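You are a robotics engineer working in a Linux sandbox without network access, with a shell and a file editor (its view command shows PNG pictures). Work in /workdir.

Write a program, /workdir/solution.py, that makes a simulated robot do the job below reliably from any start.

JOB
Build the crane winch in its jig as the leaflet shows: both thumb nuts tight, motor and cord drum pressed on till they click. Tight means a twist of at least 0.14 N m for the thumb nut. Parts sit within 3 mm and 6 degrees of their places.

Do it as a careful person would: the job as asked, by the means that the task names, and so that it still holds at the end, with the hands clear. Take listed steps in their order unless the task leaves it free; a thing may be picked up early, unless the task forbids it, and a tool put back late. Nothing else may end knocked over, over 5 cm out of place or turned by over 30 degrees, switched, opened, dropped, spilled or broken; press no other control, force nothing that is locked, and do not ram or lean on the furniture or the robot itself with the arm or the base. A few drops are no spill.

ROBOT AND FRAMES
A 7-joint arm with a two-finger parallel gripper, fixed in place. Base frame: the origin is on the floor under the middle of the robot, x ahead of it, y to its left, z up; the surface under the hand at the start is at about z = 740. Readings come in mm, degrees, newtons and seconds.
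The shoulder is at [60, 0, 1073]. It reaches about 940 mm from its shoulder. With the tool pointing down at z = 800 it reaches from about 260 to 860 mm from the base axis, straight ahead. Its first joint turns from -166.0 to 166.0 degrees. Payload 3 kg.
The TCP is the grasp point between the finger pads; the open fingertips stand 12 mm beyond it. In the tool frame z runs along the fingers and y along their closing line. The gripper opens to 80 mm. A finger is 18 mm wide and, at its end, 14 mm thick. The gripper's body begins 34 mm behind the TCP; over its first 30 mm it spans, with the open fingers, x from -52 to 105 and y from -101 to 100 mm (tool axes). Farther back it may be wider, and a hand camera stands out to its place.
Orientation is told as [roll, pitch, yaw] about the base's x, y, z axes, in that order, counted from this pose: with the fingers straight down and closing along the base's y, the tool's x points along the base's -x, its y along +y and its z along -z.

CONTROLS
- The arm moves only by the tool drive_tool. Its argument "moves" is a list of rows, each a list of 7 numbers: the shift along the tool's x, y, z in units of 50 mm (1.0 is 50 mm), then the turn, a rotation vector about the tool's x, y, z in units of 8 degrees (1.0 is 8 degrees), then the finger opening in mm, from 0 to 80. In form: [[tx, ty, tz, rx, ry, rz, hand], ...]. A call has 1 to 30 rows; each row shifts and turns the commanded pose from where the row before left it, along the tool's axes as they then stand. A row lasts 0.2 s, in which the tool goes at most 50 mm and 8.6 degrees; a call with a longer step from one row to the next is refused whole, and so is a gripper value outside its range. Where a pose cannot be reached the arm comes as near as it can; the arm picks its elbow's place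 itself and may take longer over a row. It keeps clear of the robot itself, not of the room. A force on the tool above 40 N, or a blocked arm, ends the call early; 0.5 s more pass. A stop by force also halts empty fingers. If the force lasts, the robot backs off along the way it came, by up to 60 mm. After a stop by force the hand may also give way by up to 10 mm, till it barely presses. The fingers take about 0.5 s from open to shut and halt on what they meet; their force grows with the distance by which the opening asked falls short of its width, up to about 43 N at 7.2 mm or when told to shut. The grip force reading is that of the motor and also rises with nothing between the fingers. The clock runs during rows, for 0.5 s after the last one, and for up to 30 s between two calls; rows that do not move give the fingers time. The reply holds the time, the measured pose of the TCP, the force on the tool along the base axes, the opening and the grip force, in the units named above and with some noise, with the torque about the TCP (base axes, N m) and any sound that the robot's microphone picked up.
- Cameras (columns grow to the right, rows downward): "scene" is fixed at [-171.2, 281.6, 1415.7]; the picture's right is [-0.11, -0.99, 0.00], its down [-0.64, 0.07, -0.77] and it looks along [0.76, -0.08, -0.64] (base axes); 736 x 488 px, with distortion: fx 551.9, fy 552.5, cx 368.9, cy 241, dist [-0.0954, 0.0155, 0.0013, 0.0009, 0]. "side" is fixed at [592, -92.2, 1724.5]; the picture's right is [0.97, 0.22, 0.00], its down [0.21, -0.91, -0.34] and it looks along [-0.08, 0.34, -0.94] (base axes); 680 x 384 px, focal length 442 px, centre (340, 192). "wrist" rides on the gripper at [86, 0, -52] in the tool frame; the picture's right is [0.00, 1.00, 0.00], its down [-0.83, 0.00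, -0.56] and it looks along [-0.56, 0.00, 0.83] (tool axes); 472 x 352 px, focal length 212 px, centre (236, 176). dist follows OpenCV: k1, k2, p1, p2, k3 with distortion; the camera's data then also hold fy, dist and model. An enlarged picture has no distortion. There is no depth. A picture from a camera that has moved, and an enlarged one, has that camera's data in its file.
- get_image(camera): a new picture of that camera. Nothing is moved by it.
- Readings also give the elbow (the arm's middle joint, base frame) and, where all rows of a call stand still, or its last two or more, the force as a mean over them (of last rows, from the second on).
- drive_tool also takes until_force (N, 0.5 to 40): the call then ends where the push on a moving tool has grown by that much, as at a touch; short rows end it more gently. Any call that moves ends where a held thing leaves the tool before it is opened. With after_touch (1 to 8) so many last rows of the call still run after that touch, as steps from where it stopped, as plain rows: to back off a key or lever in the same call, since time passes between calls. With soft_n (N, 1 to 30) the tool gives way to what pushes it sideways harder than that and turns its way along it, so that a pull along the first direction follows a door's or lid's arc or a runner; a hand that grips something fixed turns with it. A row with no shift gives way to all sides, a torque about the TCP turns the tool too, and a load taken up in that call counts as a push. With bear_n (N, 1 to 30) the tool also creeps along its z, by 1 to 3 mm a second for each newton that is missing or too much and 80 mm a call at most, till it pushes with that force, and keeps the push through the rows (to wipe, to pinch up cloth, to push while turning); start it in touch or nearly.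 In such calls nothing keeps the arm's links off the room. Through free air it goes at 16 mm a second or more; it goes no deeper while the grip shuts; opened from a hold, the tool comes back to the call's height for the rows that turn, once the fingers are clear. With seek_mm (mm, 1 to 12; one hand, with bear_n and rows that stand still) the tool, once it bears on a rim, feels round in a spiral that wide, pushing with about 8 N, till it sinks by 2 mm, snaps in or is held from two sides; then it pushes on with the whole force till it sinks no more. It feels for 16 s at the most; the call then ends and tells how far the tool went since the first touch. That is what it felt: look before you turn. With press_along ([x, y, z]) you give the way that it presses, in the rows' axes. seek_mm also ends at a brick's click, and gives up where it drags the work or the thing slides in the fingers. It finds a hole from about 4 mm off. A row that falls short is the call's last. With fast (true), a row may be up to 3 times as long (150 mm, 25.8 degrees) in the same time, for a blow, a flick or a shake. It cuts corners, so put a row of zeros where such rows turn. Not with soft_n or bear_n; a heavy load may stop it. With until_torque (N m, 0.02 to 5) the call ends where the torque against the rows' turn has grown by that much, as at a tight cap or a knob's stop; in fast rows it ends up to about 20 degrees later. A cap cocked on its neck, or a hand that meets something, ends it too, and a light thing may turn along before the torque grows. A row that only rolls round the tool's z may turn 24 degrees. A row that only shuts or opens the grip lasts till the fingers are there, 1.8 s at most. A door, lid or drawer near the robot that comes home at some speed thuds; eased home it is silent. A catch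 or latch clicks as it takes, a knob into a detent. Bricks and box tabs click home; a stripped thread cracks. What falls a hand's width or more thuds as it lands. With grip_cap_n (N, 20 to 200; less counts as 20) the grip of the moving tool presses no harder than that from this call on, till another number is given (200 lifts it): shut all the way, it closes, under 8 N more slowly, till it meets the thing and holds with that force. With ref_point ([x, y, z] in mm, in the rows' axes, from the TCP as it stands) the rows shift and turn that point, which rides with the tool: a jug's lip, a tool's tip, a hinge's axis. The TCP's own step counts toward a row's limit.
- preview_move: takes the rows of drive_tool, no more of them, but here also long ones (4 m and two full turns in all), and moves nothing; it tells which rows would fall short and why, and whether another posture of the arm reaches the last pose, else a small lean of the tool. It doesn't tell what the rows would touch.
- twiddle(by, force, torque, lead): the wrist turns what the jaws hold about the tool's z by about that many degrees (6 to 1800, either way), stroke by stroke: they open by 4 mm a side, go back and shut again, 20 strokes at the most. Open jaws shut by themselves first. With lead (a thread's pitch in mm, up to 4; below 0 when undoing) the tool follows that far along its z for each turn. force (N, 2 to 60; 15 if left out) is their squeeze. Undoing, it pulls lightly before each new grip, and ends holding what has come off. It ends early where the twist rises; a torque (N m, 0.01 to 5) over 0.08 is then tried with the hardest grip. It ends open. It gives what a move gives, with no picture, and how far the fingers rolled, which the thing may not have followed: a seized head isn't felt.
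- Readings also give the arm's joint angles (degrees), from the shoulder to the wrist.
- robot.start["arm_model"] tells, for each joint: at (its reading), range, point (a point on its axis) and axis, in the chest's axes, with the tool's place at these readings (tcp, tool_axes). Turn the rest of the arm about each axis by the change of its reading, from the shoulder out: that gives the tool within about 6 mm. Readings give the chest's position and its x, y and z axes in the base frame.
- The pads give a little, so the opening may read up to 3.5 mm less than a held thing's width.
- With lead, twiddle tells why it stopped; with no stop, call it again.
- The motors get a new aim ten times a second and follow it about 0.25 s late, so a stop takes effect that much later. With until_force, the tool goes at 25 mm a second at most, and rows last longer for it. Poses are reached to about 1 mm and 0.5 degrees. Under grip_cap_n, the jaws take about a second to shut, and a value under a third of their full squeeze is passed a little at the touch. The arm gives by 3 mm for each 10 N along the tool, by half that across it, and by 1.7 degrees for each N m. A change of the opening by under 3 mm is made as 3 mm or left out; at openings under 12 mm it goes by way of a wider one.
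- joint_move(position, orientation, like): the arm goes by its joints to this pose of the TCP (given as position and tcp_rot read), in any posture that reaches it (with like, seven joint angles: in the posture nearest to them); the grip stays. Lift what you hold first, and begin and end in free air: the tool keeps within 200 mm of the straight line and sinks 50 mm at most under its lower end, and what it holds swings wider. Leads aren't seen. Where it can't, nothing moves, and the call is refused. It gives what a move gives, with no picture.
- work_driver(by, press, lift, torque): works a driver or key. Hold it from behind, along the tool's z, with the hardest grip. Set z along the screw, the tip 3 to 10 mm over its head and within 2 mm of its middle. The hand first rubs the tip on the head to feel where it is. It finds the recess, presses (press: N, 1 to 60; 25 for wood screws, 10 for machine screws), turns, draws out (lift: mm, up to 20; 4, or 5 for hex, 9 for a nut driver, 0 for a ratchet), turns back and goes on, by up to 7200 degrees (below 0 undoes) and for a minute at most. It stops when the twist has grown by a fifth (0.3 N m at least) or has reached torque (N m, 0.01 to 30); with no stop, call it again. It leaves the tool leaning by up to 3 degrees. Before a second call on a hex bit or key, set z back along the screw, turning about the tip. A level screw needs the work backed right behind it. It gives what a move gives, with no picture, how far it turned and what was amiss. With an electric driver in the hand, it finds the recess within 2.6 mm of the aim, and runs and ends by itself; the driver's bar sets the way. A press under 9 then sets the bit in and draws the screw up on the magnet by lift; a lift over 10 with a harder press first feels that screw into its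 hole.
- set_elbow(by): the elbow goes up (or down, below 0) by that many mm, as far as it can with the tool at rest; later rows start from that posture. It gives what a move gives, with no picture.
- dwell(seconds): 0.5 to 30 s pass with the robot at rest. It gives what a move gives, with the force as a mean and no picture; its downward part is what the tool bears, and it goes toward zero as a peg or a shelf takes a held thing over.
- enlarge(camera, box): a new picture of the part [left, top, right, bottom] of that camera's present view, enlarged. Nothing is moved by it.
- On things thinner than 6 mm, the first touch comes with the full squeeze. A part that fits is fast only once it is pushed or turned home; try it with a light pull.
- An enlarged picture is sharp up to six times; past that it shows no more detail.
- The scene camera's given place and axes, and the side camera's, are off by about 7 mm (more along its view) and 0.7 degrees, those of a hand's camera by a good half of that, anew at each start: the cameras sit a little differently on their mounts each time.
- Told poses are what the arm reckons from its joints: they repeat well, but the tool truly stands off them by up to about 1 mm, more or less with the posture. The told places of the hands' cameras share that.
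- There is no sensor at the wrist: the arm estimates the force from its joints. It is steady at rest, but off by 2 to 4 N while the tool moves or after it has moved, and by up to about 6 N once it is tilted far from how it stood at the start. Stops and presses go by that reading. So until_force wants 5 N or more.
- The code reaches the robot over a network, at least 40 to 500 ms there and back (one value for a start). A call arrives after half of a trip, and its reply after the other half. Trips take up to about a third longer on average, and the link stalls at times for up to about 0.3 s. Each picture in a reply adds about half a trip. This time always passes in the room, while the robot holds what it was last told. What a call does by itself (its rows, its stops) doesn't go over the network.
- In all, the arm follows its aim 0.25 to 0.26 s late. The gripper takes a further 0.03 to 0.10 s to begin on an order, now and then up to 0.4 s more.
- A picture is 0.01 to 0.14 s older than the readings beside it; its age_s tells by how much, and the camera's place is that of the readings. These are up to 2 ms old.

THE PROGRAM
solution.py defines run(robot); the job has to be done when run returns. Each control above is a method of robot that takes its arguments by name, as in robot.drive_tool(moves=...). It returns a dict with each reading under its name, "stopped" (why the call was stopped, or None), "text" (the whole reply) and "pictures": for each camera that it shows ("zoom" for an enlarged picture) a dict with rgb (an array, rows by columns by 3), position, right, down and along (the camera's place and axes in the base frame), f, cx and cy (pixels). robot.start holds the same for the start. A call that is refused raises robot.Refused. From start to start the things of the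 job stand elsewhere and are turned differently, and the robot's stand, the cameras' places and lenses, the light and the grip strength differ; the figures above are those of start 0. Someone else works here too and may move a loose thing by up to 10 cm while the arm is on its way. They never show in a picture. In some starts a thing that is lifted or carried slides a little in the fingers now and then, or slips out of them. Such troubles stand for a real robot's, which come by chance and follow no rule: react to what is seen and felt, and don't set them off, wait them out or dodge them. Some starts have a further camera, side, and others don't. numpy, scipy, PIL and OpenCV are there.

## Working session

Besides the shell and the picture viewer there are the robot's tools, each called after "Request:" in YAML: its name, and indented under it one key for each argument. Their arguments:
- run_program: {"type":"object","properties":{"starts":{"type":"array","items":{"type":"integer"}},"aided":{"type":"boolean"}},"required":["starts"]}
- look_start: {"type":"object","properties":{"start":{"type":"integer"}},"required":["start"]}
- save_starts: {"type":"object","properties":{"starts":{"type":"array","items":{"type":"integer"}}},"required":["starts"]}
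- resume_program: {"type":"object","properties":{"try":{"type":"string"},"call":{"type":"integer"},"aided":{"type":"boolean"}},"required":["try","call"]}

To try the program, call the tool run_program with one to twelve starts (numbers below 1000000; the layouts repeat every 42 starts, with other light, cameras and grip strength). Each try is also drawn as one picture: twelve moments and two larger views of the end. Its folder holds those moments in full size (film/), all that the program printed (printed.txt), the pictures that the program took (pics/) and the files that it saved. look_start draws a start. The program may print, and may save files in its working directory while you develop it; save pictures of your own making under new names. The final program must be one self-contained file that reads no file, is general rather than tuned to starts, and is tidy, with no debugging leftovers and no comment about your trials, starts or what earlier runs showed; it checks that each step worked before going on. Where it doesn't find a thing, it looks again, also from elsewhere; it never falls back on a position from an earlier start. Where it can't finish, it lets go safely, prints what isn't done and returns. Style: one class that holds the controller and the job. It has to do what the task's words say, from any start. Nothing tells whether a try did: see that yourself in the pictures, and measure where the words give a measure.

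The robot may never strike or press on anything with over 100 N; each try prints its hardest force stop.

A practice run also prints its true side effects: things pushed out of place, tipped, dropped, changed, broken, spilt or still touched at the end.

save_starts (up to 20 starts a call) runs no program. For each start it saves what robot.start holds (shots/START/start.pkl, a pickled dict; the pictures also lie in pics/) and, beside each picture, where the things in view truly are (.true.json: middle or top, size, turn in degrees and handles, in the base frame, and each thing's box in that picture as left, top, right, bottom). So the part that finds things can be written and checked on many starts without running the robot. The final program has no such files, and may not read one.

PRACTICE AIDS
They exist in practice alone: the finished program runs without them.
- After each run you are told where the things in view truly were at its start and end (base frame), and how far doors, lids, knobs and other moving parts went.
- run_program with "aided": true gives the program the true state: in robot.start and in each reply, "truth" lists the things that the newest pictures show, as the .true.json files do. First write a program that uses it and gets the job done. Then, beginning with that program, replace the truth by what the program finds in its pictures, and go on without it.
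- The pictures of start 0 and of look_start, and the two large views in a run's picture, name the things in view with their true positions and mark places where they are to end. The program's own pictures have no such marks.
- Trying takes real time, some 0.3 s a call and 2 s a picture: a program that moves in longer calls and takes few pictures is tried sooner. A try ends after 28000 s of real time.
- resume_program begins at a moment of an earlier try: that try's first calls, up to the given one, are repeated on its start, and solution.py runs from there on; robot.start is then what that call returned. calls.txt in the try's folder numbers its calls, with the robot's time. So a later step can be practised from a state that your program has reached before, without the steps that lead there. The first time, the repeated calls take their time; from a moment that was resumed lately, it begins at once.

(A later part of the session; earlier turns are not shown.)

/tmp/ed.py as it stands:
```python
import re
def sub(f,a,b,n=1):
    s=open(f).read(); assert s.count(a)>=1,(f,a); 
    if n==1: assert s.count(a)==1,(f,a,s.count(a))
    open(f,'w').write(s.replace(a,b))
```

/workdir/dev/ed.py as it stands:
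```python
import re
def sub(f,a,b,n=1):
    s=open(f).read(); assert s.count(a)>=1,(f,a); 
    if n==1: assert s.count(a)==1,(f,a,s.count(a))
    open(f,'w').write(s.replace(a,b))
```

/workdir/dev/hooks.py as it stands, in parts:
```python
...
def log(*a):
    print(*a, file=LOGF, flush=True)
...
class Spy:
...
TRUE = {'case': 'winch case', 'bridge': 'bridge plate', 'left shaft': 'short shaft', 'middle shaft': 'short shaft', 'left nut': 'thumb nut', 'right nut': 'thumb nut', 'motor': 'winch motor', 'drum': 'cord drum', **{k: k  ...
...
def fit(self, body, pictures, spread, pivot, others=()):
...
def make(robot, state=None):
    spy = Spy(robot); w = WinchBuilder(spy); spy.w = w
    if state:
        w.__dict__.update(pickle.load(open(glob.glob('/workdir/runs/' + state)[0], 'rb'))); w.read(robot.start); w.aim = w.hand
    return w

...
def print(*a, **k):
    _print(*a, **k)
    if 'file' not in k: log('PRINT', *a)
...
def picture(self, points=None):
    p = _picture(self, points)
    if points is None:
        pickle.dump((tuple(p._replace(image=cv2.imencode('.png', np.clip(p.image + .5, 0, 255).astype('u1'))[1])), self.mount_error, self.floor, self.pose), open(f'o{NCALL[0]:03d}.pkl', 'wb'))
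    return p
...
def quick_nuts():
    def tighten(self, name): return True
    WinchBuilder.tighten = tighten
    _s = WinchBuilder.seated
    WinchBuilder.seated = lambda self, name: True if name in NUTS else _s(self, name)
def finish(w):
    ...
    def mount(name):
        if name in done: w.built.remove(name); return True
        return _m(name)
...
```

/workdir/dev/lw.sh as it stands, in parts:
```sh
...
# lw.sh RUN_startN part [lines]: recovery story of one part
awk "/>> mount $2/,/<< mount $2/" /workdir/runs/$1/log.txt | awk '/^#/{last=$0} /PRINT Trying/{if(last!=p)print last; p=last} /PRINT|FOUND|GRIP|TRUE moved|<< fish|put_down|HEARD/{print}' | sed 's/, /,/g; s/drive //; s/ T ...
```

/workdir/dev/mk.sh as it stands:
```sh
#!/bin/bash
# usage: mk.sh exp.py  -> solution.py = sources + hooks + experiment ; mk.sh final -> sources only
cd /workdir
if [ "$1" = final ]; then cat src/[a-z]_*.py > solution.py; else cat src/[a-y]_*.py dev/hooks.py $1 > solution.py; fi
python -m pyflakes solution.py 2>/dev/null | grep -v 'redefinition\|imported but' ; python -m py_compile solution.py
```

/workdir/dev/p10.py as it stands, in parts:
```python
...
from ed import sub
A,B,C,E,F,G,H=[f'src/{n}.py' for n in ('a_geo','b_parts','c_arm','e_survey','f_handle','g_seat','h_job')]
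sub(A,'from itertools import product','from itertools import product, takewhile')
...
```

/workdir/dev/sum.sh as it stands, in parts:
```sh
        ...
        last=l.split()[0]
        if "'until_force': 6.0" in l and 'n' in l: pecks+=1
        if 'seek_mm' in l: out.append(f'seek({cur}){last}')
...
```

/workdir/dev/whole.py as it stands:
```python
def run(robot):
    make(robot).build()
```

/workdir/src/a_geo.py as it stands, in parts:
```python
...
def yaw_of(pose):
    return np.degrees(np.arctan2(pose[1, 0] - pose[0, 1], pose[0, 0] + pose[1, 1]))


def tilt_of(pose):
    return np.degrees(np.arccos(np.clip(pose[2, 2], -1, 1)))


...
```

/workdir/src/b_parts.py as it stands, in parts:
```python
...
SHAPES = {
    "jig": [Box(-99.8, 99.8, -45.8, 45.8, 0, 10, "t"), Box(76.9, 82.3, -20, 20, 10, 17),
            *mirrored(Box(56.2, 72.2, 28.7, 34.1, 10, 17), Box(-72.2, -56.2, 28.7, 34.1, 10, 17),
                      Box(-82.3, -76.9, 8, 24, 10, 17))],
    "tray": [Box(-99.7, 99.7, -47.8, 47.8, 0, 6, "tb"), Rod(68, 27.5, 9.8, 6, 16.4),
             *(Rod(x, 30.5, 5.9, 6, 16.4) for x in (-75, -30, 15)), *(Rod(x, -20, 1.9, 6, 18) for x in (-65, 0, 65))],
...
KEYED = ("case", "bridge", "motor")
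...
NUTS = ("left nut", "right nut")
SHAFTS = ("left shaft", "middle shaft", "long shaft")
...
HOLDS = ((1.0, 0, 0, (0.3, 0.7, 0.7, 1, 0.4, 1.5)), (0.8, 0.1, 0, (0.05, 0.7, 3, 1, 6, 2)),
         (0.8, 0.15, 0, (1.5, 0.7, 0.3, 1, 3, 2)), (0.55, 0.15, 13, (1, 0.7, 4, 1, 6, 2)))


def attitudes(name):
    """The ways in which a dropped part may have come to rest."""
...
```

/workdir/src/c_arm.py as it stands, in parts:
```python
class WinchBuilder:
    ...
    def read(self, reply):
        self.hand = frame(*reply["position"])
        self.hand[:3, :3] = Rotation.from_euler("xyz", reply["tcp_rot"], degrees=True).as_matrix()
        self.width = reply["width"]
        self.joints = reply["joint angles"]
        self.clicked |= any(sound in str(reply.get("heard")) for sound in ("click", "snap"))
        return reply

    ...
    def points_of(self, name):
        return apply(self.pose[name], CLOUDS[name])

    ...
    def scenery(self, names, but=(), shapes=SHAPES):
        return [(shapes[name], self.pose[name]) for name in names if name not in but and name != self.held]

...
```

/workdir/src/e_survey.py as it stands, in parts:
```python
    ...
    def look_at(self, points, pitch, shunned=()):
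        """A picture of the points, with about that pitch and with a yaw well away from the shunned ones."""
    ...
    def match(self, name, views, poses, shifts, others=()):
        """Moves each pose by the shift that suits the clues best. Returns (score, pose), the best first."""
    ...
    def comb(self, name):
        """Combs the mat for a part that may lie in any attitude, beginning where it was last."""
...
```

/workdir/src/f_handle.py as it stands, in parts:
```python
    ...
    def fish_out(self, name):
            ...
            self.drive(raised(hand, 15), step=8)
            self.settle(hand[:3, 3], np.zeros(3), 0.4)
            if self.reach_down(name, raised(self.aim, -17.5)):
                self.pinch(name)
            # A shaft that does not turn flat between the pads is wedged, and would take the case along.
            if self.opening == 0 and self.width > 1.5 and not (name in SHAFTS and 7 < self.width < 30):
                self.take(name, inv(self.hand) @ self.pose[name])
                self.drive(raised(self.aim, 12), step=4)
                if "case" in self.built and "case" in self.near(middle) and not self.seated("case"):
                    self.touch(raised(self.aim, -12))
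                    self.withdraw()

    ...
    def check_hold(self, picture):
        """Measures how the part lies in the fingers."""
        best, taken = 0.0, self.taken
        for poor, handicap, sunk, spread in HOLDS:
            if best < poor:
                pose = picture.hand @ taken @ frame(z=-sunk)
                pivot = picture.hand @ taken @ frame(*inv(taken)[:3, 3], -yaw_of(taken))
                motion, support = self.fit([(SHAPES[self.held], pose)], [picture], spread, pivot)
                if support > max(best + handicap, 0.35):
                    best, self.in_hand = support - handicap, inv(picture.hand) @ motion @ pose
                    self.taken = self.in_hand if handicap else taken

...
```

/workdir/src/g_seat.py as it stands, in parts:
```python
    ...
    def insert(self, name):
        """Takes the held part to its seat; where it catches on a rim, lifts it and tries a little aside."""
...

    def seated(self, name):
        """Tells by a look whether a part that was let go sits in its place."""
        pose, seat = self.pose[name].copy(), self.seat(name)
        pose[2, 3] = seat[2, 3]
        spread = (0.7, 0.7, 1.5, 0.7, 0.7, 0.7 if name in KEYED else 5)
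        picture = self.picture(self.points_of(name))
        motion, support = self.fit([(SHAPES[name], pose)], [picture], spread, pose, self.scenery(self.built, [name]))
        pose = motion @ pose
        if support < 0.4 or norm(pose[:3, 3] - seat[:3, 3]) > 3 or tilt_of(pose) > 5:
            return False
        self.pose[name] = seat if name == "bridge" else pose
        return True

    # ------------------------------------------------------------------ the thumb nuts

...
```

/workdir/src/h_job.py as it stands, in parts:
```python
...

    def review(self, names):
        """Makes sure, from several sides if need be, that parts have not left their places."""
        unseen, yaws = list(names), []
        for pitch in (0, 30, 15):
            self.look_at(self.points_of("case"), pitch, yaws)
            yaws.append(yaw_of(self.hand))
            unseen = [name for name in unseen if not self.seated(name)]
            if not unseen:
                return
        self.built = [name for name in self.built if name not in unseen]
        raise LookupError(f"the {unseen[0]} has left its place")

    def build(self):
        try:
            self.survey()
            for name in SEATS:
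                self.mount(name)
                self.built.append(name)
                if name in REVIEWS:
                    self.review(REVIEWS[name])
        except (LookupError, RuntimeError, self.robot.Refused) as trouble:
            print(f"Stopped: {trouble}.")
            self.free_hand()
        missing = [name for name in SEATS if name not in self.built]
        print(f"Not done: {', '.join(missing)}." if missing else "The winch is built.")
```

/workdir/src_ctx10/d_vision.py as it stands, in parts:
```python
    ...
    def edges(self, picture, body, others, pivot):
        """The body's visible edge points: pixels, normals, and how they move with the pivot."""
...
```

View /workdir/dev/m1.png

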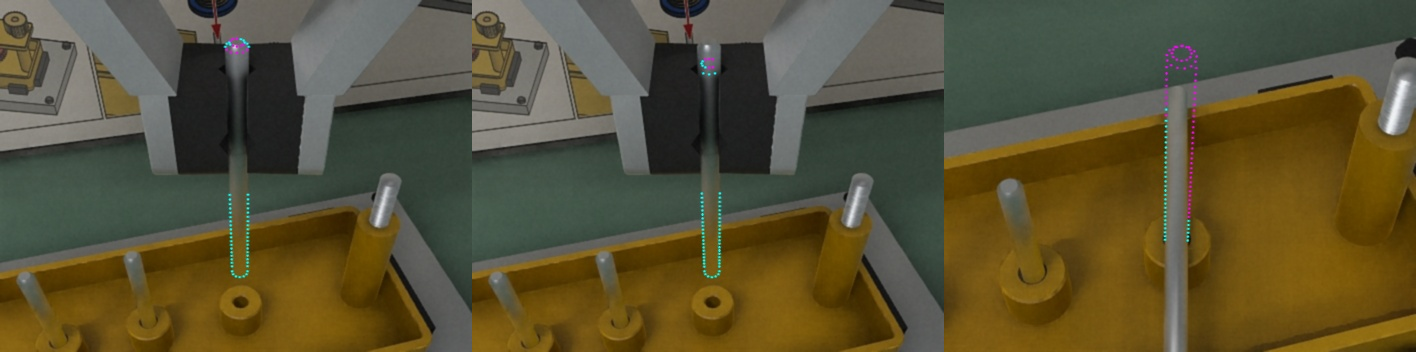

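```bash
cd /workdir; cat > dev/t3.py <<'EOF'
import numpy as np,glob,re,collections,sys
rows=[]
for f in sorted(glob.glob('runs/03[3-9]_*/log.txt')+glob.glob('runs/04*/log.txt')):
    L=open(f).read().split('\n'); cur=None; tr=None; k=0; fits=[]; contact=False
    for l in L:
        if l.startswith('>> insert'): cur=l[10:]; k=0; contact=False; first=None
        if l.startswith(('<< insert','PRINT')): cur=None
        if not cur: continue
        if 'stopped in row' in l: contact=True
        m=re.match(r'\s+TRUE in hand (\[.*?\]) tilt (\S+) mine (\[.*?\]) tilt (\S+)',l)
        if m: tr=(np.array(eval(m[1])),float(m[2]),np.array(eval(m[3])),float(m[4]))
        m=re.match(r'\s+fit(\d+) (.*) q=(\S+) d (\[.*?\])',l)
        if m and m[2]==cur: fits.append((float(m[3]),eval(m[4]),int(m[1])))
        elif fits and (m or l.startswith('#')):
            if tr is not None: rows.append((f[5:8]+'_'+f[14:-8],cur,k,contact,tr,fits))
            k+=1; fits=[]; tr=None
if __name__=='__main__':
    seen=set(); n=0
    for run,cur,k,contact,tr,fits in rows:
        if ('shaft' in cur)!=(sys.argv[1]=='shaft'): continue
        n+=1
        moved=np.linalg.norm(tr[0]-tr[2])>1.3
        alt=max([q-h for (q,_,_),h in zip(fits[1:],(.1,.15,.15))],default=0)>fits[0][0]-.03
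        key=(run[4:],cur,tuple(tr[0].round()))
        if (moved or alt) and key not in seen:
            seen.add(key)
            print(f'{run}:{fits[0][2]}',cur[:5],k,'C'*contact,'err',(tr[0]-tr[2]).round(1)[[0,2]],f't{tr[1]:.0f}/{tr[3]:.0f}',' | '.join(f'{q} z{d[2]:.1f} r{d[4]:.1f}' for q,d,_ in fits))
    print(n)
EOF
python dev/t3.py shaft | cut -c1-150
```

```text
033_14:24 left  1  err [ 0.  -0.9] t0/0 0.87 z0.1 r-0.1
033_14:30 middl 0  err [-16.9 -20.9] t0/0 0.61 z-0.1 r0.1 | 0.49 z0.1 r-7.1 | 0.63 z0.0 r-2.0
033_14:34 middl 1  err [-16.9 -11.8] t0/0 0.65 z0.1 r0.3 | 0.7 z0.0 r1.0 | 0.7 z0.1 r0.9
033_2:32 middl 0  err [ -3.7 -21.4] t0/0 0.89 z-0.0 r0.1
033_2:34 middl 1  err [ -1.9 -11.5] t0/0 0.88 z0.1 r0.2
033_2:36 middl 2 C err [ -2.5 -12.1] t0/0 0.9 z0.1 r0.1
033_2:38 middl 3 C err [ -0.9 -12.7] t0/0 0.88 z-0.7 r0.2
033_2:44 long  0  err [-0.4 -0.7] t0/0 0.76 z0.4 r0.2 | 0.85 z1.2 r2.4 | 0.83 z0.3 r1.8
033_2:48 long  1  err [-0.5 -1.4] t0/0 0.88 z-0.5 r0.3
033_3:26 left  1  err [ 0.5 -1.2] t0/0 0.92 z-0.3 r0.2
033_3:32 middl 0  err [-14.8 -21.7] t0/1 0.69 z-0.4 r-0.1 | 0.32 z2.2 r-18.1 | 0.7 z-0.0 r-0.7
033_3:36 middl 1  err [-15.4 -12.5] t0/0 0.76 z0.1 r-0.1 | 0.77 z0.1 r-0.1 | 0.75 z0.0 r-0.1
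033_3:44 long  0  err [ 1.1 -0.7] t1/0 0.88 z-0.2 r-0.0
033_3:46 long  1  err [ 1.2 -0.2] t1/1 0.89 z-0.1 r-0.1
033_47:18 left  0  err [ 0.2 -1.4] t0/0 0.87 z-0.6 r0.2
033_47:26 middl 0  err [-17.9 -21.8] t0/0 0.79 z0.4 r-0.0 | 0.79 z0.4 r-0.0 | 0.79 z0.1 r0.3
033_47:30 middl 1  err [-17.5 -12.4] t0/0 0.81 z-0.2 r0.0
033_47:36 long  0  err [ 0.  -1.4] t0/0 0.82 z0.2 r-0.1
033_50:34 middl 0  err [ 11.8 -24.2] t0/0 0.68 z0.1 r0.1 | 0.71 z0.1 r1.0 | 0.73 z0.1 r0.8
033_50:38 middl 1  err [ 14.1 -14.3] t0/0 0.6 z0.3 r0.1 | 0.4 z2.4 r-19.6 | 0.61 z0.2 r1.2
033_58:22 left  0  err [ 1.2 -1.2] t0/0 0.84 z0.1 r-0.2
033_58:24 left  1  err [ 0.9 -1.7] t0/0 0.92 z0.3 r-0.1
033_58:30 middl 0  err [ 17.4 -23.2] t0/0 0.91 z-0.2 r-0.2
033_58:32 middl 1  err [ 17.2 -12.8] t0/0 0.9 z-0.2 r0.0
033_58:38 long  0  err [ 0.6 -1.3] t0/0 0.92 z-0.2 r-0.0
035_0:20 left  0  err [ 1.5 -0.4] t0/0 0.85 z-0.2 r0.0
035_0:22 left  1  err [ 1.8 -0.7] t0/0 0.86 z0.1 r0.0
035_0:30 middl 0  err [ 17.  -20.7] t0/0 0.47 z0.1 r0.0 | 0.48 z0.1 r0.0 | 0.44 z-0.0 r-2.6 | 0.22 z5.0 r-21.1
035_0:35 middl 1  err [ 16.4 -11.9] t0/0 0.61 z-0.2 r0.3 | 0.28 z0.8 r-2.5 | 0.61 z-0.0 r0.3
035_10:32 middl 0  err [  0.1 -22.3] t0/0 0.93 z-0.1 r-0.2
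035_10:34 middl 1  err [  0.7 -12.9] t0/0 0.88 z-0.2 r-0.2
035_12:28 left  1  err [-1.  -0.8] t0/0 0.91 z0.0 r0.3
035_12:36 middl 0  err [ 17.6 -21.5] t0/0 0.85 z0.0 r0.1
035_12:38 middl 1  err [ 17.7 -11.4] t0/0 0.88 z0.8 r0.1
035_12:40 middl 2 C err [ 16.3 -12.6] t0/0 0.83 z0.2 r-0.1
035_12:48 long  1  err [ 0.7 -1. ] t0/0 0.85 z-0.1 r-0.1
035_13:20 left  0  err [ 1.  -1.1] t179/0 0.87 z0.3 r-0.1
035_13:28 middl 0  err [-15.8 -22.2] t180/0 0.56 z-0.4 r0.0 | 0.61 z-0.2 r-6.1 | 0.58 z-0.1 r-0.8
035_13:32 middl 1  err [-15.9 -12.4] t180/0 0.67 z0.2 r0.1 | 0.61 z0.1 r7.5 | 0.67 z0.0 r0.4
035_13:40 long  0  err [ 0.5 -1.4] t0/0 0.88 z-0.2 r0.0
035_16:30 middl 0  err [ 16.9 -22.6] t0/0 0.72 z-0.3 r0.2 | 0.72 z-0.4 r0.6 | 0.72 z-0.0 r0.1
035_16:34 middl 1  err [ 17.1 -13. ] t0/0 0.56 z-0.2 r0.1 | 0.18 z1.6 r0.6 | 0.56 z0.0 r-0.1
035_17:24 left  0  err [-0.6 -1.3] t0/0 0.93 z-0.4 r0.1
035_17:32 middl 0  err [-18.1 -22. ] t0/0 0.83 z0.6 r0.1
035_17:34 middl 1  err [-17.3 -13.3] t0/0 0.84 z0.0 r0.2
035_17:40 long  0  err [-1.7 -1. ] t0/0 0.84 z-0.2 r-0.0
035_17:42 long  1  err [-1.9 -0.6] t0/0 0.81 z0.0 r0.0
035_4:18 left  0  err [ 0.4 -0.9] t1/0 0.89 z0.1 r-0.1
035_4:139 long  0  err [ 0.3 -0.6] t1/0 0.9 z0.3 r-0.1
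035_5:22 left  0  err [0.9 1.4] t8/0 0.63 z0.1 r-0.1 | 0.63 z0.8 r-0.7 | 0.6 z0.0 r-1.5
035_5:26 left  1  err [1.2 0.5] t8/0 0.64 z0.1 r-0.1 | 0.68 z0.8 r-0.5 | 0.66 z0.0 r-0.1
035_5:34 left  3 C err [1.2 1.1] t8/0 0.66 z0.1 r-0.0 | 0.61 z0.2 r0.7 | 0.66 z0.0 r0.0
035_5:42 left  5 C err [1.3 0.5] t8/0 0.66 z0.1 r0.1 | 0.59 z0.5 r0.9 | 0.63 z0.0 r-0.1
035_6:26 left  1  err [0.  0.4] t180/0 0.85 z-0.7 r0.3
035_6:32 middl 0  err [-17.1 -21.6] t180/0 0.71 z-0.2 r-0.0 | 0.63 z-0.0 r-6.9 | 0.71 z-0.0 r-0.3
035_6:36 middl 1  err [-16.7 -11.1] t180/0 0.71 z0.3 r0.2 | 0.71 z0.3 r0.4 | 0.7 z0.1 r0.7
035_7:22 left  0  err [-0.1 -0.9] t0/0 0.68 z-0.5 r0.2 | 0.38 z1.1 r-17.1 | 0.66 z-0.1 r0.0
035_9:28 middl 0  err [ 17.3 -21.7] t180/0 0.6 z-0.1 r0.1 | 0.45 z0.1 r-9.2 | 0.61 z0.0 r0.1
035_9:32 middl 1  err [ 16.3 -12.5] t180/0 0.56 z-0.4 r0.1 | 0.4 z1.0 r-6.9 | 0.62 z-0.1 r-0.2
035_9:40 long  0  err [-0.7 -1.1] t0/0 0.84 z-0.3 r0.1
036_1:22 left  0  err [-0.4 -1. ] t0/0 0.85 z-0.3 r0.1
036_1:30 middl 0  err [-16.3 -21.7] t0/0 0.69 z0.3 r-0.0 | 0.69 z0.4 r-0.3 | 0.69 z0.1 r0.2
036_1:34 middl 1  err [-16.3 -12.1] t0/0 0.69 z0.2 r-0.0 | 0.69 z0.3 r-0.0 | 0.69 z0.1 r0.2
036_4:18 left  0  err [ 0.9 -0.8] t0/0 0.89 z0.1 r-0.0
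036_4:35 middl 0  err [-14.9 -20.7] t0/0 0.85 z0.3 r0.2
036_4:37 middl 1  err [-14.3 -11.8] t0/0 0.81 z0.4 r0.1
036_44:22 left  1  err [ 0.5 -1.4] t0/0 0.81 z-0.1 r-0.1
036_44:33 middl 0  err [ 15.7 -21.8] t0/0 0.95 z0.3 r0.1
036_44:35 middl 1  err [ 15.2 -12.3] t0/0 0.9 z0.3 r-0.1
036_56:26 middl 0  err [-18.  -22.1] t0/0 0.83 z0.3 r-0.1
036_56:28 middl 1  err [-17.5 -13.1] t0/0 0.83 z0.3 r0.0
036_60:22 left  1  err [-0.1 -1.4] t0/0 0.85 z0.0 r-0.0
036_60:28 middl 0  err [ 21.2 -22.1] t0/0 0.92 z0.7 r0.1
036_60:30 middl 1  err [ 21.7 -12.7] t0/0 0.93 z0.6 r0.2
036_7:26 left  1  err [-0.4 -1.2] t0/0 0.7 z-0.7 r0.3 | 0.7 z-1.0 r0.5 | 0.68 z-0.0 r0.1
036_7:46 middl 0  err [ 21.1 -21.1] t0/0 0.81 z0.1 r0.3
036_7:48 middl 1  err [ 21.2 -11.1] t0/0 0.8 z0.1 r0.1
036_7:50 middl 2 C err [ 20.1 -12.4] t0/0 0.77 z0.3 r0.2 | 0.77 z0.3 r1.5 | 0.75 z0.1 r1.6
036_7:58 long  0  err [ 0.6 -1.3] t0/0 0.75 z-0.5 r-0.2 | 0.81 z-4.1 r-4.2 | 0.76 z-0.1 r-1.0
036_7:62 long  1  err [ 1.5 -0.3] t0/0 0.78 z-0.1 r-0.1 | 0.81 z-4.1 r-1.2 | 0.76 z-0.0 r2.7
037_1:24 left  1  err [-0.1 -0.6] t0/0 0.85 z0.3 r0.0
037_1:30 middl 0  err [-16.3 -20.8] t0/0 0.69 z0.0 r-0.0 | 0.69 z0.0 r-0.0 | 0.69 z0.1 r-0.1
037_1:44 long  0  err [0.  0.7] t1/0 0.03 z-0.1 r-0.2 | 0.57 z0.0 r5.8 | 0.77 z-0.0 r1.0
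037_12:25 left  0  err [ 0.5 -1.7] t0/0 0.86 z-0.1 r-0.4
037_12:40 long  1  err [ 1.5 -1.7] t0/0 0.91 z-1.7 r-0.2
037_4:20 left  1  err [ 0.3 -0.7] t0/0 0.93 z0.5 r-0.3
037_4:36 middl 0  err [-16.3 -21.2] t0/0 0.79 z0.0 r0.1 | 0.8 z-0.0 r0.3 | 0.8 z0.0 r0.2
037_4:40 middl 1  err [-16.  -12.1] t0/0 0.79 z0.1 r0.0 | 0.79 z0.1 r0.0 | 0.79 z0.1 r0.0
037_4:48 long  0  err [ 0.8 -0.8] t0/0 0.85 z-0.3 r-0.0
037_4:50 long  1  err [1.3 0.1] t0/0 0.86 z-0.3 r0.0
037_5:26 left  1  err [-0.5 -1.3] t0/0 0.8 z0.3 r0.1 | 0.8 z0.2 r0.1 | 0.8 z0.1 r0.4
037_53:27 middl 0  err [ 20.7 -21.6] t0/0 0.89 z0.3 r-0.1
037_53:29 middl 1  err [ 20.3 -12.1] t0/0 0.88 z0.2 r0.2
037_57:38 middl 0  err [-17.  -20.8] t0/0 0.71 z0.2 r0.1 | 0.68 z0.2 r-0.4 | 0.7 z0.1 r0.2
037_57:42 middl 1  err [-16.7 -11.8] t0/0 0.76 z0.0 r0.1 | 0.76 z-0.0 r0.3 | 0.76 z0.0 r0.2
037_57:54 long  1  err [-0.8 -0.9] t0/0 0.78 z-0.1 r0.0 | 0.78 z-0.1 r0.1 | 0.77 z0.0 r-0.2
037_7:35 long  0  err [ 0.  -1.3] t0/0 0.75 z0.3 r0.0 | 0.67 z3.7 r3.8 | 0.79 z0.1 r0.2
037_7:39 long  1  err [ 0.6 -1.1] t0/0 0.69 z1.1 r0.3 | 0.78 z1.0 r4.6 | 0.82 z0.3 r2.0
037_9:34 middl 0  err [ 17.3 -21.6] t0/0 0.9 z-0.1 r0.3
037_9:36 middl 1  err [ 17.6 -12.7] t0/0 0.84 z-0.1 r0.1
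038_100:24 left  1  err [-0.1 -1.2] t0/0 0.87 z0.2 r-0.2
038_100:30 middl 0  err [ 17.5 -21.8] t0/0 0.92 z0.0 r-0.2
038_100:32 middl 1  err [ 17.9 -12.4] t0/0 0.91 z-0.0 r-0.0
038_101:24 left  1  err [ 1.2 -1.4] t1/1 0.93 z0.3 r-0.2
038_101:30 middl 0  err [-16.8 -21.4] t0/0 0.8 z0.1 r0.1
038_101:32 middl 1  err [-16.9 -12.2] t0/1 0.88 z-0.1 r0.3
038_101:38 long  0  err [ 0.5 -1.1] t0/0 0.75 z0.4 r-0.0 | 0.76 z4.2 r4.1 | 0.72 z-0.1 r-1.6
038_103:24 left  1  err [ 0.4 -1.4] t0/0 0.92 z0.3 r-0.2
038_103:26 left  2 C err [ 0.9 -1.2] t1/0 0.9 z0.1 r-0.4
038_103:28 left  3 C err [ 0.1 -1.9] t0/0 0.89 z-0.4 r-0.1
038_103:34 middl 0  err [-17.7 -21.2] t0/0 0.8 z0.3 r0.0 | 0.8 z0.3 r0.1 | 0.8 z0.1 r0.5
038_103:38 middl 1  err [-17.3 -11.8] t0/0 0.85 z0.2 r0.1
038_84:22 left  2 C err [ 0.7 -1.1] t0/0 0.93 z-0.1 r0.0
038_84:30 middl 0  err [-16.7 -21.5] t0/0 0.74 z0.3 r-0.0 | 0.54 z1.9 r-5.7 | 0.74 z0.1 r0.4
038_84:34 middl 1  err [-17.1 -12.2] t0/0 0.77 z0.3 r-0.3 | 0.77 z0.4 r-0.6 | 0.77 z0.1 r-0.1
038_84:42 long  0  err [ 0.4 -0.1] t0/0 0.74 z0.8 r0.3 | 0.82 z0.9 r0.6 | 0.88 z-0.0 r-0.4
038_84:46 long  1  err [ 0.7 -1.2] t0/0 0.89 z0.3 r-0.3
038_86:36 middl 0  err [ -3.7 -21.6] t0/0 0.89 z-0.3 r0.1
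038_86:38 middl 1  err [ -1.6 -12.2] t0/0 0.84 z-0.2 r0.0
038_86:46 long  1  err [ 0.9 -0.9] t0/0 0.88 z-0.1 r0.4
038_87:24 left  0  err [ 1.2 -1.4] t1/0 0.88 z-0.3 r0.1
038_87:32 middl 0  err [  1.3 -21.4] t0/0 0.83 z0.1 r0.2
038_87:34 middl 1  err [  1.1 -12.1] t0/0 0.87 z-0.1 r0.1
038_87:44 long  1  err [ 1.  -1.2] t0/0 0.72 z0.1 r-0.1 | 0.76 z1.7 r4.7 | 0.7 z0.4 r3.3
038_90:20 left  0  err [ 0.2 -1.3] t0/0 0.84 z-0.6 r-0.0
038_90:28 middl 0  err [ 16.8 -22.4] t0/0 0.92 z-0.3 r0.1
038_90:30 middl 1  err [ 17.7 -12.1] t0/0 0.94 z0.2 r0.1
038_90:38 long  1  err [ 0.4 -1.2] t0/0 0.96 z0.1 r0.0
038_92:32 middl 0  err [ -3.6 -20.9] t0/0 0.79 z-0.1 r0.2 | 0.8 z2.7 r7.8 | 0.82 z0.0 r0.7
038_92:36 middl 1  err [ -1.8 -11.9] t0/0 0.85 z-0.1 r0.0
038_94:35 middl 0  err [ 17.1 -21.7] t0/0 0.88 z-0.2 r-0.3
038_94:37 middl 1  err [ 17.1 -12.7] t0/1 0.9 z-0.1 r-0.0
038_95:26 middl 0  err [-16.5 -21.4] t0/0 0.7 z0.3 r-0.1 | 0.55 z3.2 r-1.3 | 0.55 z0.2 r-0.3
038_95:30 middl 1  err [-16.9 -12.5] t0/0 0.77 z-0.0 r0.0 | 0.59 z0.9 r6.7 | 0.6 z0.0 r3.8
038_95:42 long  1  err [ 0.3 -1.7] t0/0 0.8 z0.1 r-0.2 | 0.71 z2.3 r2.0 | 0.8 z0.1 r-0.2
038_97:18 left  0  err [ 1.1 -1.2] t0/0 0.88 z0.1 r0.0
038_97:20 left  1  err [ 0.9 -0.6] t0/0 0.86 z0.1 r0.1
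038_97:26 middl 0  err [-16.8 -21.8] t0/0 0.76 z0.1 r-0.0 | 0.75 z0.1 r-0.1 | 0.73 z0.1 r-0.6
038_97:30 middl 1  err [-16.8 -12.1] t0/0 0.75 z0.3 r-0.1 | 0.75 z0.3 r-0.3 | 0.75 z0.1 r0.0
038_97:40 long  1  err [ 1.4 -0.7] t0/0 0.85 z0.1 r-0.3
038_98:26 middl 0  err [-15.6 -21.3] t0/0 0.76 z0.2 r-0.0 | 0.75 z0.2 r-2.2 | 0.76 z0.1 r-0.0
038_98:30 middl 1  err [-15.8 -12. ] t0/0 0.76 z0.5 r0.1 | 0.27 z0.6 r-10.1 | 0.74 z0.1 r0.6
038_98:38 long  0  err [1.5 0.1] t0/0 0.86 z0.4 r-0.3
038_98:40 long  1  err [ 1.4 -0.9] t0/0 0.86 z0.3 r-0.3
039_102:35 middl 0  err [ 20.8 -20.8] t0/0 0.9 z0.2 r-0.1
039_102:37 middl 1  err [ 20.6 -11.6] t0/0 0.87 z-0.1 r0.1
039_102:43 long  0  err [ 0.8 -1. ] t0/0 0.82 z-0.1 r0.2
039_126:18 left  0  err [ 0.  -1.4] t0/0 0.87 z-0.0 r0.0
039_126:26 middl 0  err [-16.8 -21.6] t0/0 0.68 z-0.1 r-0.0 | 0.66 z-0.1 r-0.8 | 0.67 z-0.0 r-0.2
039_126:30 middl 1  err [-17.1 -12.1] t0/0 0.81 z0.0 r0.0
039_128:30 middl 0  err [ -3.  -21.2] t0/0 0.9 z-0.1 r0.1
039_128:32 middl 1  err [ -0.6 -11.9] t0/0 0.87 z0.1 r0.1
039_129:20 left  0  err [ 0.6 -1.5] t0/0 0.91 z-0.4 r-0.1
039_129:28 middl 0  err [  0.5 -21.3] t0/0 0.89 z-0.0 r-0.1
039_129:30 middl 1  err [  0.6 -12.1] t0/0 0.9 z0.1 r-0.1
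039_132:14 left  0  err [ 1.4 -0.7] t0/0 0.8 z0.4 r0.0 | 0.82 z2.2 r5.0 | 0.78 z0.2 r0.5
039_132:18 left  1  err [ 0.6 -1.3] t0/0 0.79 z-0.1 r0.0 | 0.77 z2.1 r5.3 | 0.81 z0.0 r0.1
039_132:26 middl 0  err [-15.4 -21.2] t0/0 0.77 z-0.2 r0.1 | 0.78 z-0.3 r0.2 | 0.77 z-0.0 r-0.1
039_132:30 middl 1  err [-15.7 -11.3] t0/0 0.78 z0.0 r0.1 | 0.78 z-0.0 r0.3 | 0.78 z0.0 r0.2
039_85:30 middl 0  err [-16.8 -22.8] t0/0 0.69 z0.2 r-0.1 | 0.64 z0.3 r-1.6 | 0.69 z0.1 r0.1
039_85:34 middl 1  err [-17.  -13.5] t0/0 0.71 z-0.0 r0.2 | 0.36 z0.1 r-7.3 | 0.71 z0.0 r0.3
039_88:20 left  0  err [-0.8 -1.5] t0/0 0.86 z-0.5 r0.3
039_88:28 middl 0  err [-17.5 -22.3] t0/0 0.78 z-0.2 r0.1 | 0.74 z-0.2 r-2.1 | 0.7 z-0.0 r-0.6
039_88:32 middl 1  err [-16.2 -12.6] t0/0 0.81 z-0.1 r0.0
039_88:38 long  0  err [-1. -1.] t0/0 0.86 z-0.2 r0.3
039_89:26 middl 0  err [-16.4 -21.5] t0/0 0.8 z-0.2 r0.1
039_89:28 middl 1  err [-16.3 -11.2] t0/0 0.82 z0.4 r0.1
039_89:34 long  0  err [ 1.1 -0.7] t0/0 0.84 z0.1 r-0.0
039_91:20 left  1  err [-0.9 -1.3] t0/0 0.85 z0.2 r0.1
039_91:26 middl 0  err [-15.9 -22.4] t0/0 0.71 z0.2 r-0.1 | 0.7 z0.4 r-6.4 | 0.71 z0.0 r0.0
039_91:30 middl 1  err [-17.5 -12.5] t0/0 0.77 z0.1 r0.1 | 0.67 z-0.4 r6.7 | 0.68 z0.0 r6.0
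039_93:30 middl 0  err [-16.3 -21.5] t0/0 0.8 z-0.2 r0.1 | 0.79 z-0.3 r0.1 | 0.8 z0.0 r-0.1
039_93:34 middl 1  err [-16.5 -11.9] t0/1 0.76 z-0.2 r0.1 | 0.79 z-0.3 r0.6 | 0.78 z0.0 r0.1
039_93:42 long  0  err [ 1.1 -0.8] t0/0 0.78 z0.2 r-0.1 | 0.8 z-3.7 r-4.5 | 0.74 z-0.0 r-1.7
039_96:22 left  0  err [ 1.  -0.9] t0/0 0.89 z0.1 r-0.2
039_96:30 middl 0  err [ 18.5 -21.3] t0/0 0.6 z0.0 r0.1 | 0.26 z0.2 r-9.5 | 0.6 z0.0 r0.2
039_96:34 middl 1  err [ 18.4 -12. ] t0/0 0.54 z0.1 r0.1 | 0.21 z-1.0 r-0.5 | 0.4 z0.0 r3.5 | 0.3 z12.6 r-13.7
039_99:22 left  0  err [-0.2 -1.4] t0/0 0.39 z-0.4 r0.1 | 0.21 z-1.2 r-0.9 | 0.11 z0.1 r0.1 | 0.25 z-0.4 r-19.0
039_99:35 middl 0  err [ 24.5 -18.1] t0/0 0.87 z0.1 r-0.3
039_99:37 middl 1  err [ 0.7 -1.2] t1/0 0.81 z0.3 r0.1
040_100:30 middl 0  err [ 16.8 -22.1] t0/0 0.93 z-0.2 r-0.1
040_127:28 middl 0  err [-17.  -21.5] t0/0 0.84 z0.0 r-0.1
040_127:30 middl 1  err [-17.4 -12.3] t0/0 0.82 z-0.2 r0.1
040_127:36 long  0  err [ 0.1 -0.5] t0/0 0.7 z0.2 r-0.1 | 0.8 z-3.0 r-3.5 | 0.69 z-0.1 r-2.0
040_127:44 long  2 C err [-2.8  2.9] t6/0 0.75 z-1.6 r0.5 | 0.66 z4.4 r-9.9 | 0.55 z-0.0 r-5.9
040_127:48 long  3 C err [-3.3  4.8] t10/0 0.6 z-0.4 r0.1 | 0.45 z3.8 r-4.8 | 0.56 z-0.1 r-4.3
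040_130:20 left  1  err [0.8 0.3] t0/0 0.88 z0.4 r-0.1
040_130:26 middl 0  err [-15.3 -21.7] t0/0 0.69 z0.3 r-0.1 | 0.41 z0.8 r-16.9 | 0.7 z0.1 r-0.3
040_130:30 middl 1  err [-15.5 -11.7] t0/0 0.73 z0.4 r-0.2 | 0.76 z0.5 r-0.5 | 0.75 z0.1 r-0.0
040_130:38 long  0  err [ 0.7 -0.9] t0/0 0.87 z0.2 r-0.2
040_130:42 long  2 C err [ 0.7 -0.5] t0/0 0.83 z0.3 r0.2
040_131:18 left  0  err [ 0.3 -1.3] t0/0 0.84 z-0.0 r0.1
040_131:26 middl 0  err [-17.8 -21.8] t0/0 0.8 z0.6 r-0.0 | 0.7 z0.7 r-2.3 | 0.8 z0.1 r0.6
040_131:30 middl 1  err [-18.  -12.1] t0/0 0.81 z0.5 r0.1
040_133:32 middl 0  err [ 20.5 -22.5] t0/0 0.85 z-0.2 r0.1
040_133:34 middl 1  err [ 21.9 -13.1] t0/0 0.9 z-0.2 r0.0
040_134:22 left  0  err [ 0.5 -1.2] t0/0 0.85 z-0.0 r-0.2
040_134:24 left  1  err [ 0.1 -0.8] t0/1 0.78 z0.0 r0.1 | 0.8 z-0.0 r0.1 | 0.78 z0.0 r0.1
040_134:36 middl 1  err [ 13.8 -14.9] t0/0 0.61 z0.0 r0.1 | 0.67 z0.1 r1.8 | 0.64 z0.1 r0.5
040_134:44 long  0  err [-0.3 -1.3] t0/0 0.84 z0.1 r0.2
040_134:46 long  1  err [-0.8 -1.3] t0/0 0.82 z-0.1 r0.3
040_135:26 middl 0  err [-16.6 -22.2] t0/0 0.78 z0.3 r-0.2 | 0.75 z0.4 r-3.4 | 0.73 z0.1 r-0.8
040_135:30 middl 1  err [-15.8 -12.8] t0/0 0.77 z-0.1 r-0.0 | 0.61 z-0.3 r3.9 | 0.66 z0.0 r3.2
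040_135:40 long  1  err [ 0.  -1.4] t0/0 0.86 z-0.0 r0.1
040_136:28 middl 0  err [  1.3 -20.8] t0/0 0.87 z-0.2 r-0.0
040_136:30 middl 1  err [  1.3 -12.3] t0/0 0.88 z-0.3 r0.0
040_136:36 long  0  err [ 1.9 -0.8] t0/0 0.86 z0.3 r-0.3
040_136:38 long  1  err [ 1.2 -0.9] t0/0 0.86 z0.1 r-0.1
040_137:28 middl 0  err [ 19.7 -21. ] t0/0 0.89 z0.4 r-0.1
040_137:30 middl 1  err [ 19.7 -11.1] t0/0 0.94 z0.3 r0.0
040_138:36 middl 0  err [-17.1 -20.3] t180/0 0.83 z0.2 r-0.0
040_138:38 middl 1  err [-17.1 -10.9] t180/0 0.89 z-0.0 r-0.0
040_139:32 middl 0  err [  0.7 -21.3] t0/0 0.79 z-0.2 r0.2 | 0.8 z-0.3 r0.6 | 0.83 z0.0 r0.2
040_139:36 middl 1  err [  1.1 -11.7] t0/0 0.84 z-0.3 r0.2
040_140:22 left  0  err [-0.3 -1.4] t0/0 0.9 z-0.4 r-0.0
040_140:30 middl 0  err [-16.3 -21.8] t0/0 0.61 z0.3 r0.1 | 0.25 z1.7 r-6.3 | 0.57 z0.0 r-1.4
040_140:34 middl 1  err [-16.5 -11.9] t0/0 0.6 z0.2 r0.1 | 0.24 z1.2 r-5.2 | 0.59 z0.1 r0.4
408
```

```bash
cd /workdir; python - <<'EOF'
import cv2,numpy as np
ims=[cv2.imread(f'runs/040_start127/f{n:03d}.jpg') for n in (148,149)]+[cv2.imread('runs/040_start139/f092.jpg')]
cv2.imwrite('dev/m1.png',np.hstack(ims))
EOF
awk '/>> mount drum/,0' runs/040_start127/log.txt | grep -v "^#.* n[0-9]*  p" | sed 's/, /,/g; s/drive //; s/ T [-0-9.]* w/ w/; s/ j3\/7 [-0-9.]* [-0-9.]*//; s/: the force on the tool changed.*//; s/until_force/uf/; s/stopped in row/STOP/' | grep -v "fit\|TRUE in" | cut -c1-150 | head -20; dev/sum.sh 040 420 | grep -v "^==" 
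```

```text
>> mount drum
>> pick drum
#508 t1055 n6 {'uf': 10} p [217.91,-187.39,13.3] [0.0,0.1,60.3] F [0.9,0.1,1.8] w 46.5 g 0.1  
<< pick drum  
>> insert drum
PRINT Trying again: the drum slipped out of the fingers.
>> comb drum
    TRUE moved cord drum [230.4,-195.3,11.8] yaw 24.8 tilt 0
   REC r519 drum 3d [218.0,-188.0,15.0] score 0.40 at [229.8,-194.3,12.3] tilt 1.6 yaw 83 7.1s
#525 t1091 joint n0 {'position': [478.80272075331146,-164.6337787017716,1100.0],'orientation': [0.0,0.0,23.53992254682441],'like': [-21.46007745317559
    TEXT torque: [0.15,0.06,0.14]
   REC r527 drum 3d [230.0,-194.0,15.0] score 0.40 at [229.9,-194.2,12.3] tilt 0.0 yaw 90 5.1s
<< comb drum  
   FOUND drum at [230.0,-194.2,12.1] tilt 0.0 yaw -5
>> pick drum
=== STATE grip527 after call 527
   GRIP drum at [230.0,-194.2,12.1] tilt 0.0 yaw -5 pitch -0 roll 0 wrist -97 in-hand tilt 0 hold [0.0,0.0,14.0] (46,30) 0.4s
=== STATE grip529 after call 529
   GRIP drum at [229.8,-194.4,12.2] tilt 0.0 yaw -5 pitch -0 roll 0 wrist -97 in-hand tilt 0 hold [-0.0,0.0,14.0] (46,30) 0.3s
#531 t1107 n6 {'uf': 10} p [230.08,-194.84,14.8] [0.1,0.1,174.7] F [0.3,0.5,0.6] w 45.9 g 0.1  
    grip36.1; STOP#140:row 9: LEFT; the green gear slipped out of the fingers.#140; comb green gear#142; FOUND green gear at [182.8, -23.2, 9.6] tilt 34.0 yaw -69
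    grip23.0; insert long shaft  gap -4.4 x3; the red gear is not seen in its place.#147; comb red gear#149; FOUND red gear at [25.1, 0.9, 34.5] tilt 29.3 yaw 164; the red gear is not seen in its place.#171; comb red gear#173; FOUND red gear at [21.9, 3.4, 31.8] tilt 49.0 yaw 169; the red gear has to be gripped anew.#185; put_down#185; comb red gear#190; FOUND red gear at [103.6, -118.8, 9.2] tilt 0.0 yaw 121; the red gear is not seen in its place.#215; comb red gear#217; FOUND red gear at [24.2, 1.5, 30.8] tilt 40.4 yaw 164; the red gear is not seen in its place.#240; comb red gear#242; FOUND red gear at [22.1, 1.7, 32.0] tilt 47.7 yaw 170; the red gear has to be gripped anew.#254; put_down#254; comb red gear#259; FOUND red gear at [104.7, -119.0, 9.0] tilt 0.0 yaw -70; STOP#511:row 7: LEFT; the drum slipped out of the fingers.#511; comb drum#513; FOUND drum at [230.0, -194.2, 12.1] tilt 0.
    search case#19; grip25.6; insert long shaft  gap 0.1 x3
    grip23.0
    grip29.9
    grip37.1; the bridge is not where it was.#173; search bridge#177
    grip23.1; search drum#361
    grip40.8; search bridge#168
    grip35.2
    grip40.1; STOP#49:row 16: LEFT; the left shaft slipped out of the fingers.#49; comb left shaft#51; FOUND left shaft at [-6.3, 11.3, 15.2] tilt 90.0 yaw 7; the left shaft lies where it cannot be gripped well.#70; put_down#70; comb left shaft#76; FOUND left shaft at [-0.8, -120.5, 2.1] tilt 90.0 yaw 7; the fingers missed the left shaft.#87; comb left shaft#89; FOUND left shaft at [0.5, -117.1, 2.1] tilt 90.0 yaw 7; the left shaft has to be gripped anew.#102; put_down#102; comb left shaft#107; FOUND left shaft at [-2.2, -120.6, 17.7] tilt 0.0 yaw 60
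    grip26.1; STOP#256:row 3: LEFT; the right nut slipped out of the fingers.#256; comb right nut#258; FOUND right nut at [19.5, -134.2, 6.6] tilt 0.0 yaw 151
    grip42.2; STOP#90:row 4: LEFT; the long shaft slipped out of the fingers.#90; comb long shaft#92; FOUND long shaft at [112.5, -9.3, 5.8] tilt 90.0 yaw -163; the fingers missed the long shaft.#103; comb long shaft#105; FOUND long shaft at [108.7, -10.2, 5.2] tilt 84.6 yaw -162; the long shaft lies askew in the fingers.#116; put_down#116; comb long shaft#121; FOUND long shaft at [104.8, -149.6, 2.0] tilt 90.0 yaw -15
```

View /workdir/dev/m1.png

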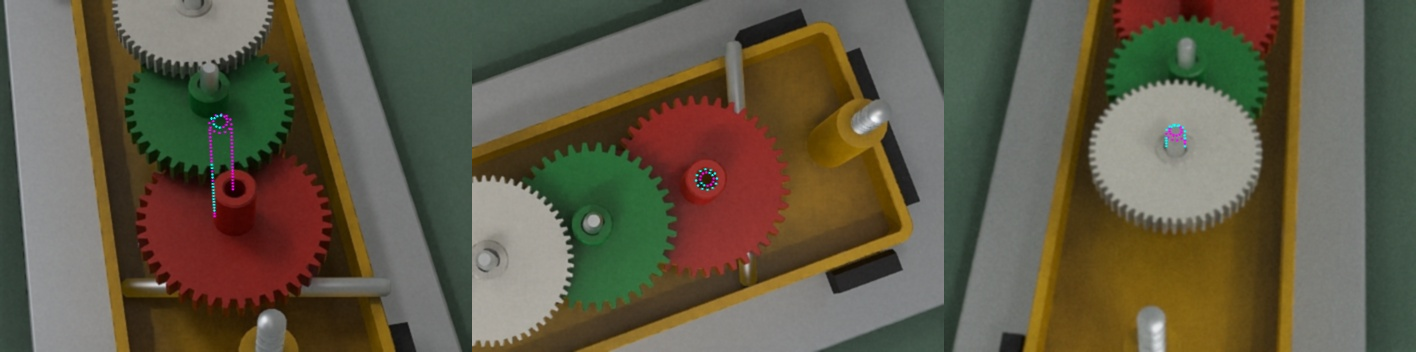

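```bash
cd /workdir; cat > dev/p11.py <<'EOF'
import sys; sys.path.insert(0,'dev')
from ed import sub
A,B,C,E,F,G,H=[f'src/{n}.py' for n in ('a_geo','b_parts','c_arm','e_survey','f_handle','g_seat','h_job')]
sub(B,'''(0.55, 0.15, 13, (1, 0.7, 4, 1, 6, 2)))
''','''(0.55, 0.15, 13, (1, 0.7, 4, 1, 6, 2)))
# A shaft that has both slid and tipped looks just like one that has not moved, so the two are tried apart.
SHAFT_HOLDS = (HOLDS[0], (0.8, 0.12, 0, (0.05, 0.7, 4, 1, 0.3, 2)), HOLDS[2])
''')
sub(F,'for poor, handicap, sunk, spread in HOLDS:','for poor, handicap, sunk, spread in SHAFT_HOLDS if self.held in SHAFTS else HOLDS:')
sub(F,'not self.seated("case")','not self.seated("case", (0.4,))')
s=open(G).read(); a=s.index('    def seated('); b=s.index('    # ------------------------------------------------------------------ the thumb nuts')
s=s[:a]+'''    def seated(self, name, shares=(0.58, 0.48, 0.4)):
        """Tells whether a part sits in its place. Views are added till they show that share of its edges."""
        start, seat, points = self.pose[name].copy(), self.seat(name), self.points_of(name)
        start[2, 3] = seat[2, 3]
        spread, pictures = (0.7, 0.7, 1.5, 0.7, 0.7, 0.7 if name in KEYED else 5), []
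        for share in shares:
            yaws = [yaw_of(picture.hand) for picture in pictures]
            pictures.append(self.look_at(points, 0, yaws) if pictures else self.picture(points))
            motion, support = self.fit([(SHAPES[name], start)], pictures[::-1], spread, start,
                                       self.scenery(self.built, [name]))
            pose = motion @ start
            if support > share and norm(pose[:3, 3] - seat[:3, 3]) < 3 and tilt_of(pose) < 5:
                self.pose[name] = seat if name == "bridge" else pose
                return True
        return False

'''+s[b:]
open(G,'w').write(s)
s=open(H).read(); a=s.index('    def review('); b=s.index('    def build(')
s=s[:a]+'''    def review(self, names):
        """Makes sure that parts have not left their places."""
        self.look_at(self.points_of("case"), 0)
        for name in names:
            if not self.seated(name):
                self.built.remove(name)
                raise LookupError(f"the {name} has left its place")

'''+s[b:]
open(H,'w').write(s)
sub('dev/hooks.py','lambda self, name: True if name in NUTS else _s(self, name)','lambda self, name, *a: True if name in NUTS else _s(self, name, *a)')
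EOF
python dev/p11.py; dev/mk.sh dev/whole.py; awk 'length>120{print FILENAME": "FNR}' src/*.py; grep -n "STATE middle shaft\|STATE long shaft" runs/040_start127/log.txt
```

```text
135:=== STATE middle shaft after call 83
203:=== STATE long shaft after call 125
```

```bash
cd /workdir; sed -i 's/pictures\[::-1\], spread, start,/pictures, spread, start,/' src/g_seat.py; cat > dev/y.py <<'EOF'
def run(robot):
    w = make(robot, '040_start127/state_long_shaft.pkl'); w.built.remove('long shaft')
    print('seated', w.seated('long shaft'))
    w.comb('long shaft'); w.mount('long shaft'); w.built.append('long shaft')
    w.mount('red gear')
EOF
dev/mk.sh dev/y.py
```

```text
(no output)
```

Request:
resume_program:
  try: "040_start127"
  call: 124
  aided: true

```text
start 127: the program ran to its end; ended at 376 s after 70 calls; force stops 0; side effects: none; picture: runs/041_start127/film.png
truly, at the start (base frame, mm): winch case middle [623.0, 72.0, 763.0], turned 4.0 degrees; long shaft middle [516.0, -389.0, 775.0], turned 82.0 degrees; red gear middle [456.0, -456.0, 756.0], turned 82.0 degrees; green gear middle [446.0, -520.0, 756.0], turned 82.0 degrees; white gear middle [465.0, -392.0, 756.0], turned 82.0 degrees; bridge plate middle [445.0, 154.0, 746.0], turned -105.0 degrees; spacer middle [290.0, 12.0, 744.0], turned 18.0 degrees; thumb nut middle [519.0, -46.0, 747.0], turned -49.0 degrees; thumb nut middle [310.0, -135.0, 747.0], turned -34.0 degrees; winch motor middle [492.0, -530.0, 766.0], turned -98.0 degrees; cord drum middle [330.0, -399.0, 752.0], turned -61.0 degrees; gear stand middle [476.0, -459.0, 749.0], turned -98.0 degrees
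truly, at the end (base frame, mm): winch case middle [517.0, -175.0, 773.0], turned -90.0 degrees; long shaft middle [516.0, -211.0, 782.0], turned -83.0 degrees; short shaft middle [517.0, -184.0, 770.0], turned 105.0 degrees; short shaft middle [517.0, -160.0, 770.0], turned 179.0 degrees; red gear middle [516.0, -211.0, 772.0], turned 104.0 degrees; green gear middle [447.0, -520.0, 756.0], turned 82.0 degrees; white gear middle [465.0, -392.0, 756.0], turned 82.0 degrees; bridge plate middle [445.0, 154.0, 746.0], turned -105.0 degrees; spacer middle [290.0, 12.0, 744.0], turned 18.0 degrees; thumb nut middle [519.0, -46.0, 747.0], turned -49.0 degrees; thumb nut middle [310.0, -135.0, 747.0], turned -34.0 degrees; winch motor middle [493.0, -530.0, 766.0], turned -98.0 degrees; cord drum middle [330.0, -399.0, 752.0], turned -61.0 degrees; leaflet middle [720.0, -288.0, 873.0], turned -93.0 degrees; gear stand middle [476.0, -459.0, 749.0], turned -98.0 degrees
seated False
Trying again: the long shaft lies askew in the fingers.
```

```bash
cd /workdir; dev/mk.sh dev/whole.py
cat > dev/chk.py <<'EOF'
# chk.py RUN: true end state from the logs' last known truth is not kept; this only lists doubtful seat checks
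import sys,glob,re
for f in sorted(glob.glob(f'/workdir/runs/{sys.argv[1]}_*/log.txt')):
    cur=None; out=[]
    for l in open(f):
        if l.startswith('>> seated'): cur=l[10:].strip(); qs=[]
        m=re.match(r'\s+fit(\d+) .* q=(\S+)',l)
        if m and cur: qs.append(m[2])
        if l.startswith('<< seated'):
            if len(qs)>1: out.append(f"{cur} {'/'.join(qs)}"+(' NO' if 'False' in l else ''))
            cur=None
    if out: print(f.split('/')[-2],'; '.join(out))
EOF
```

```text
(no output)
```

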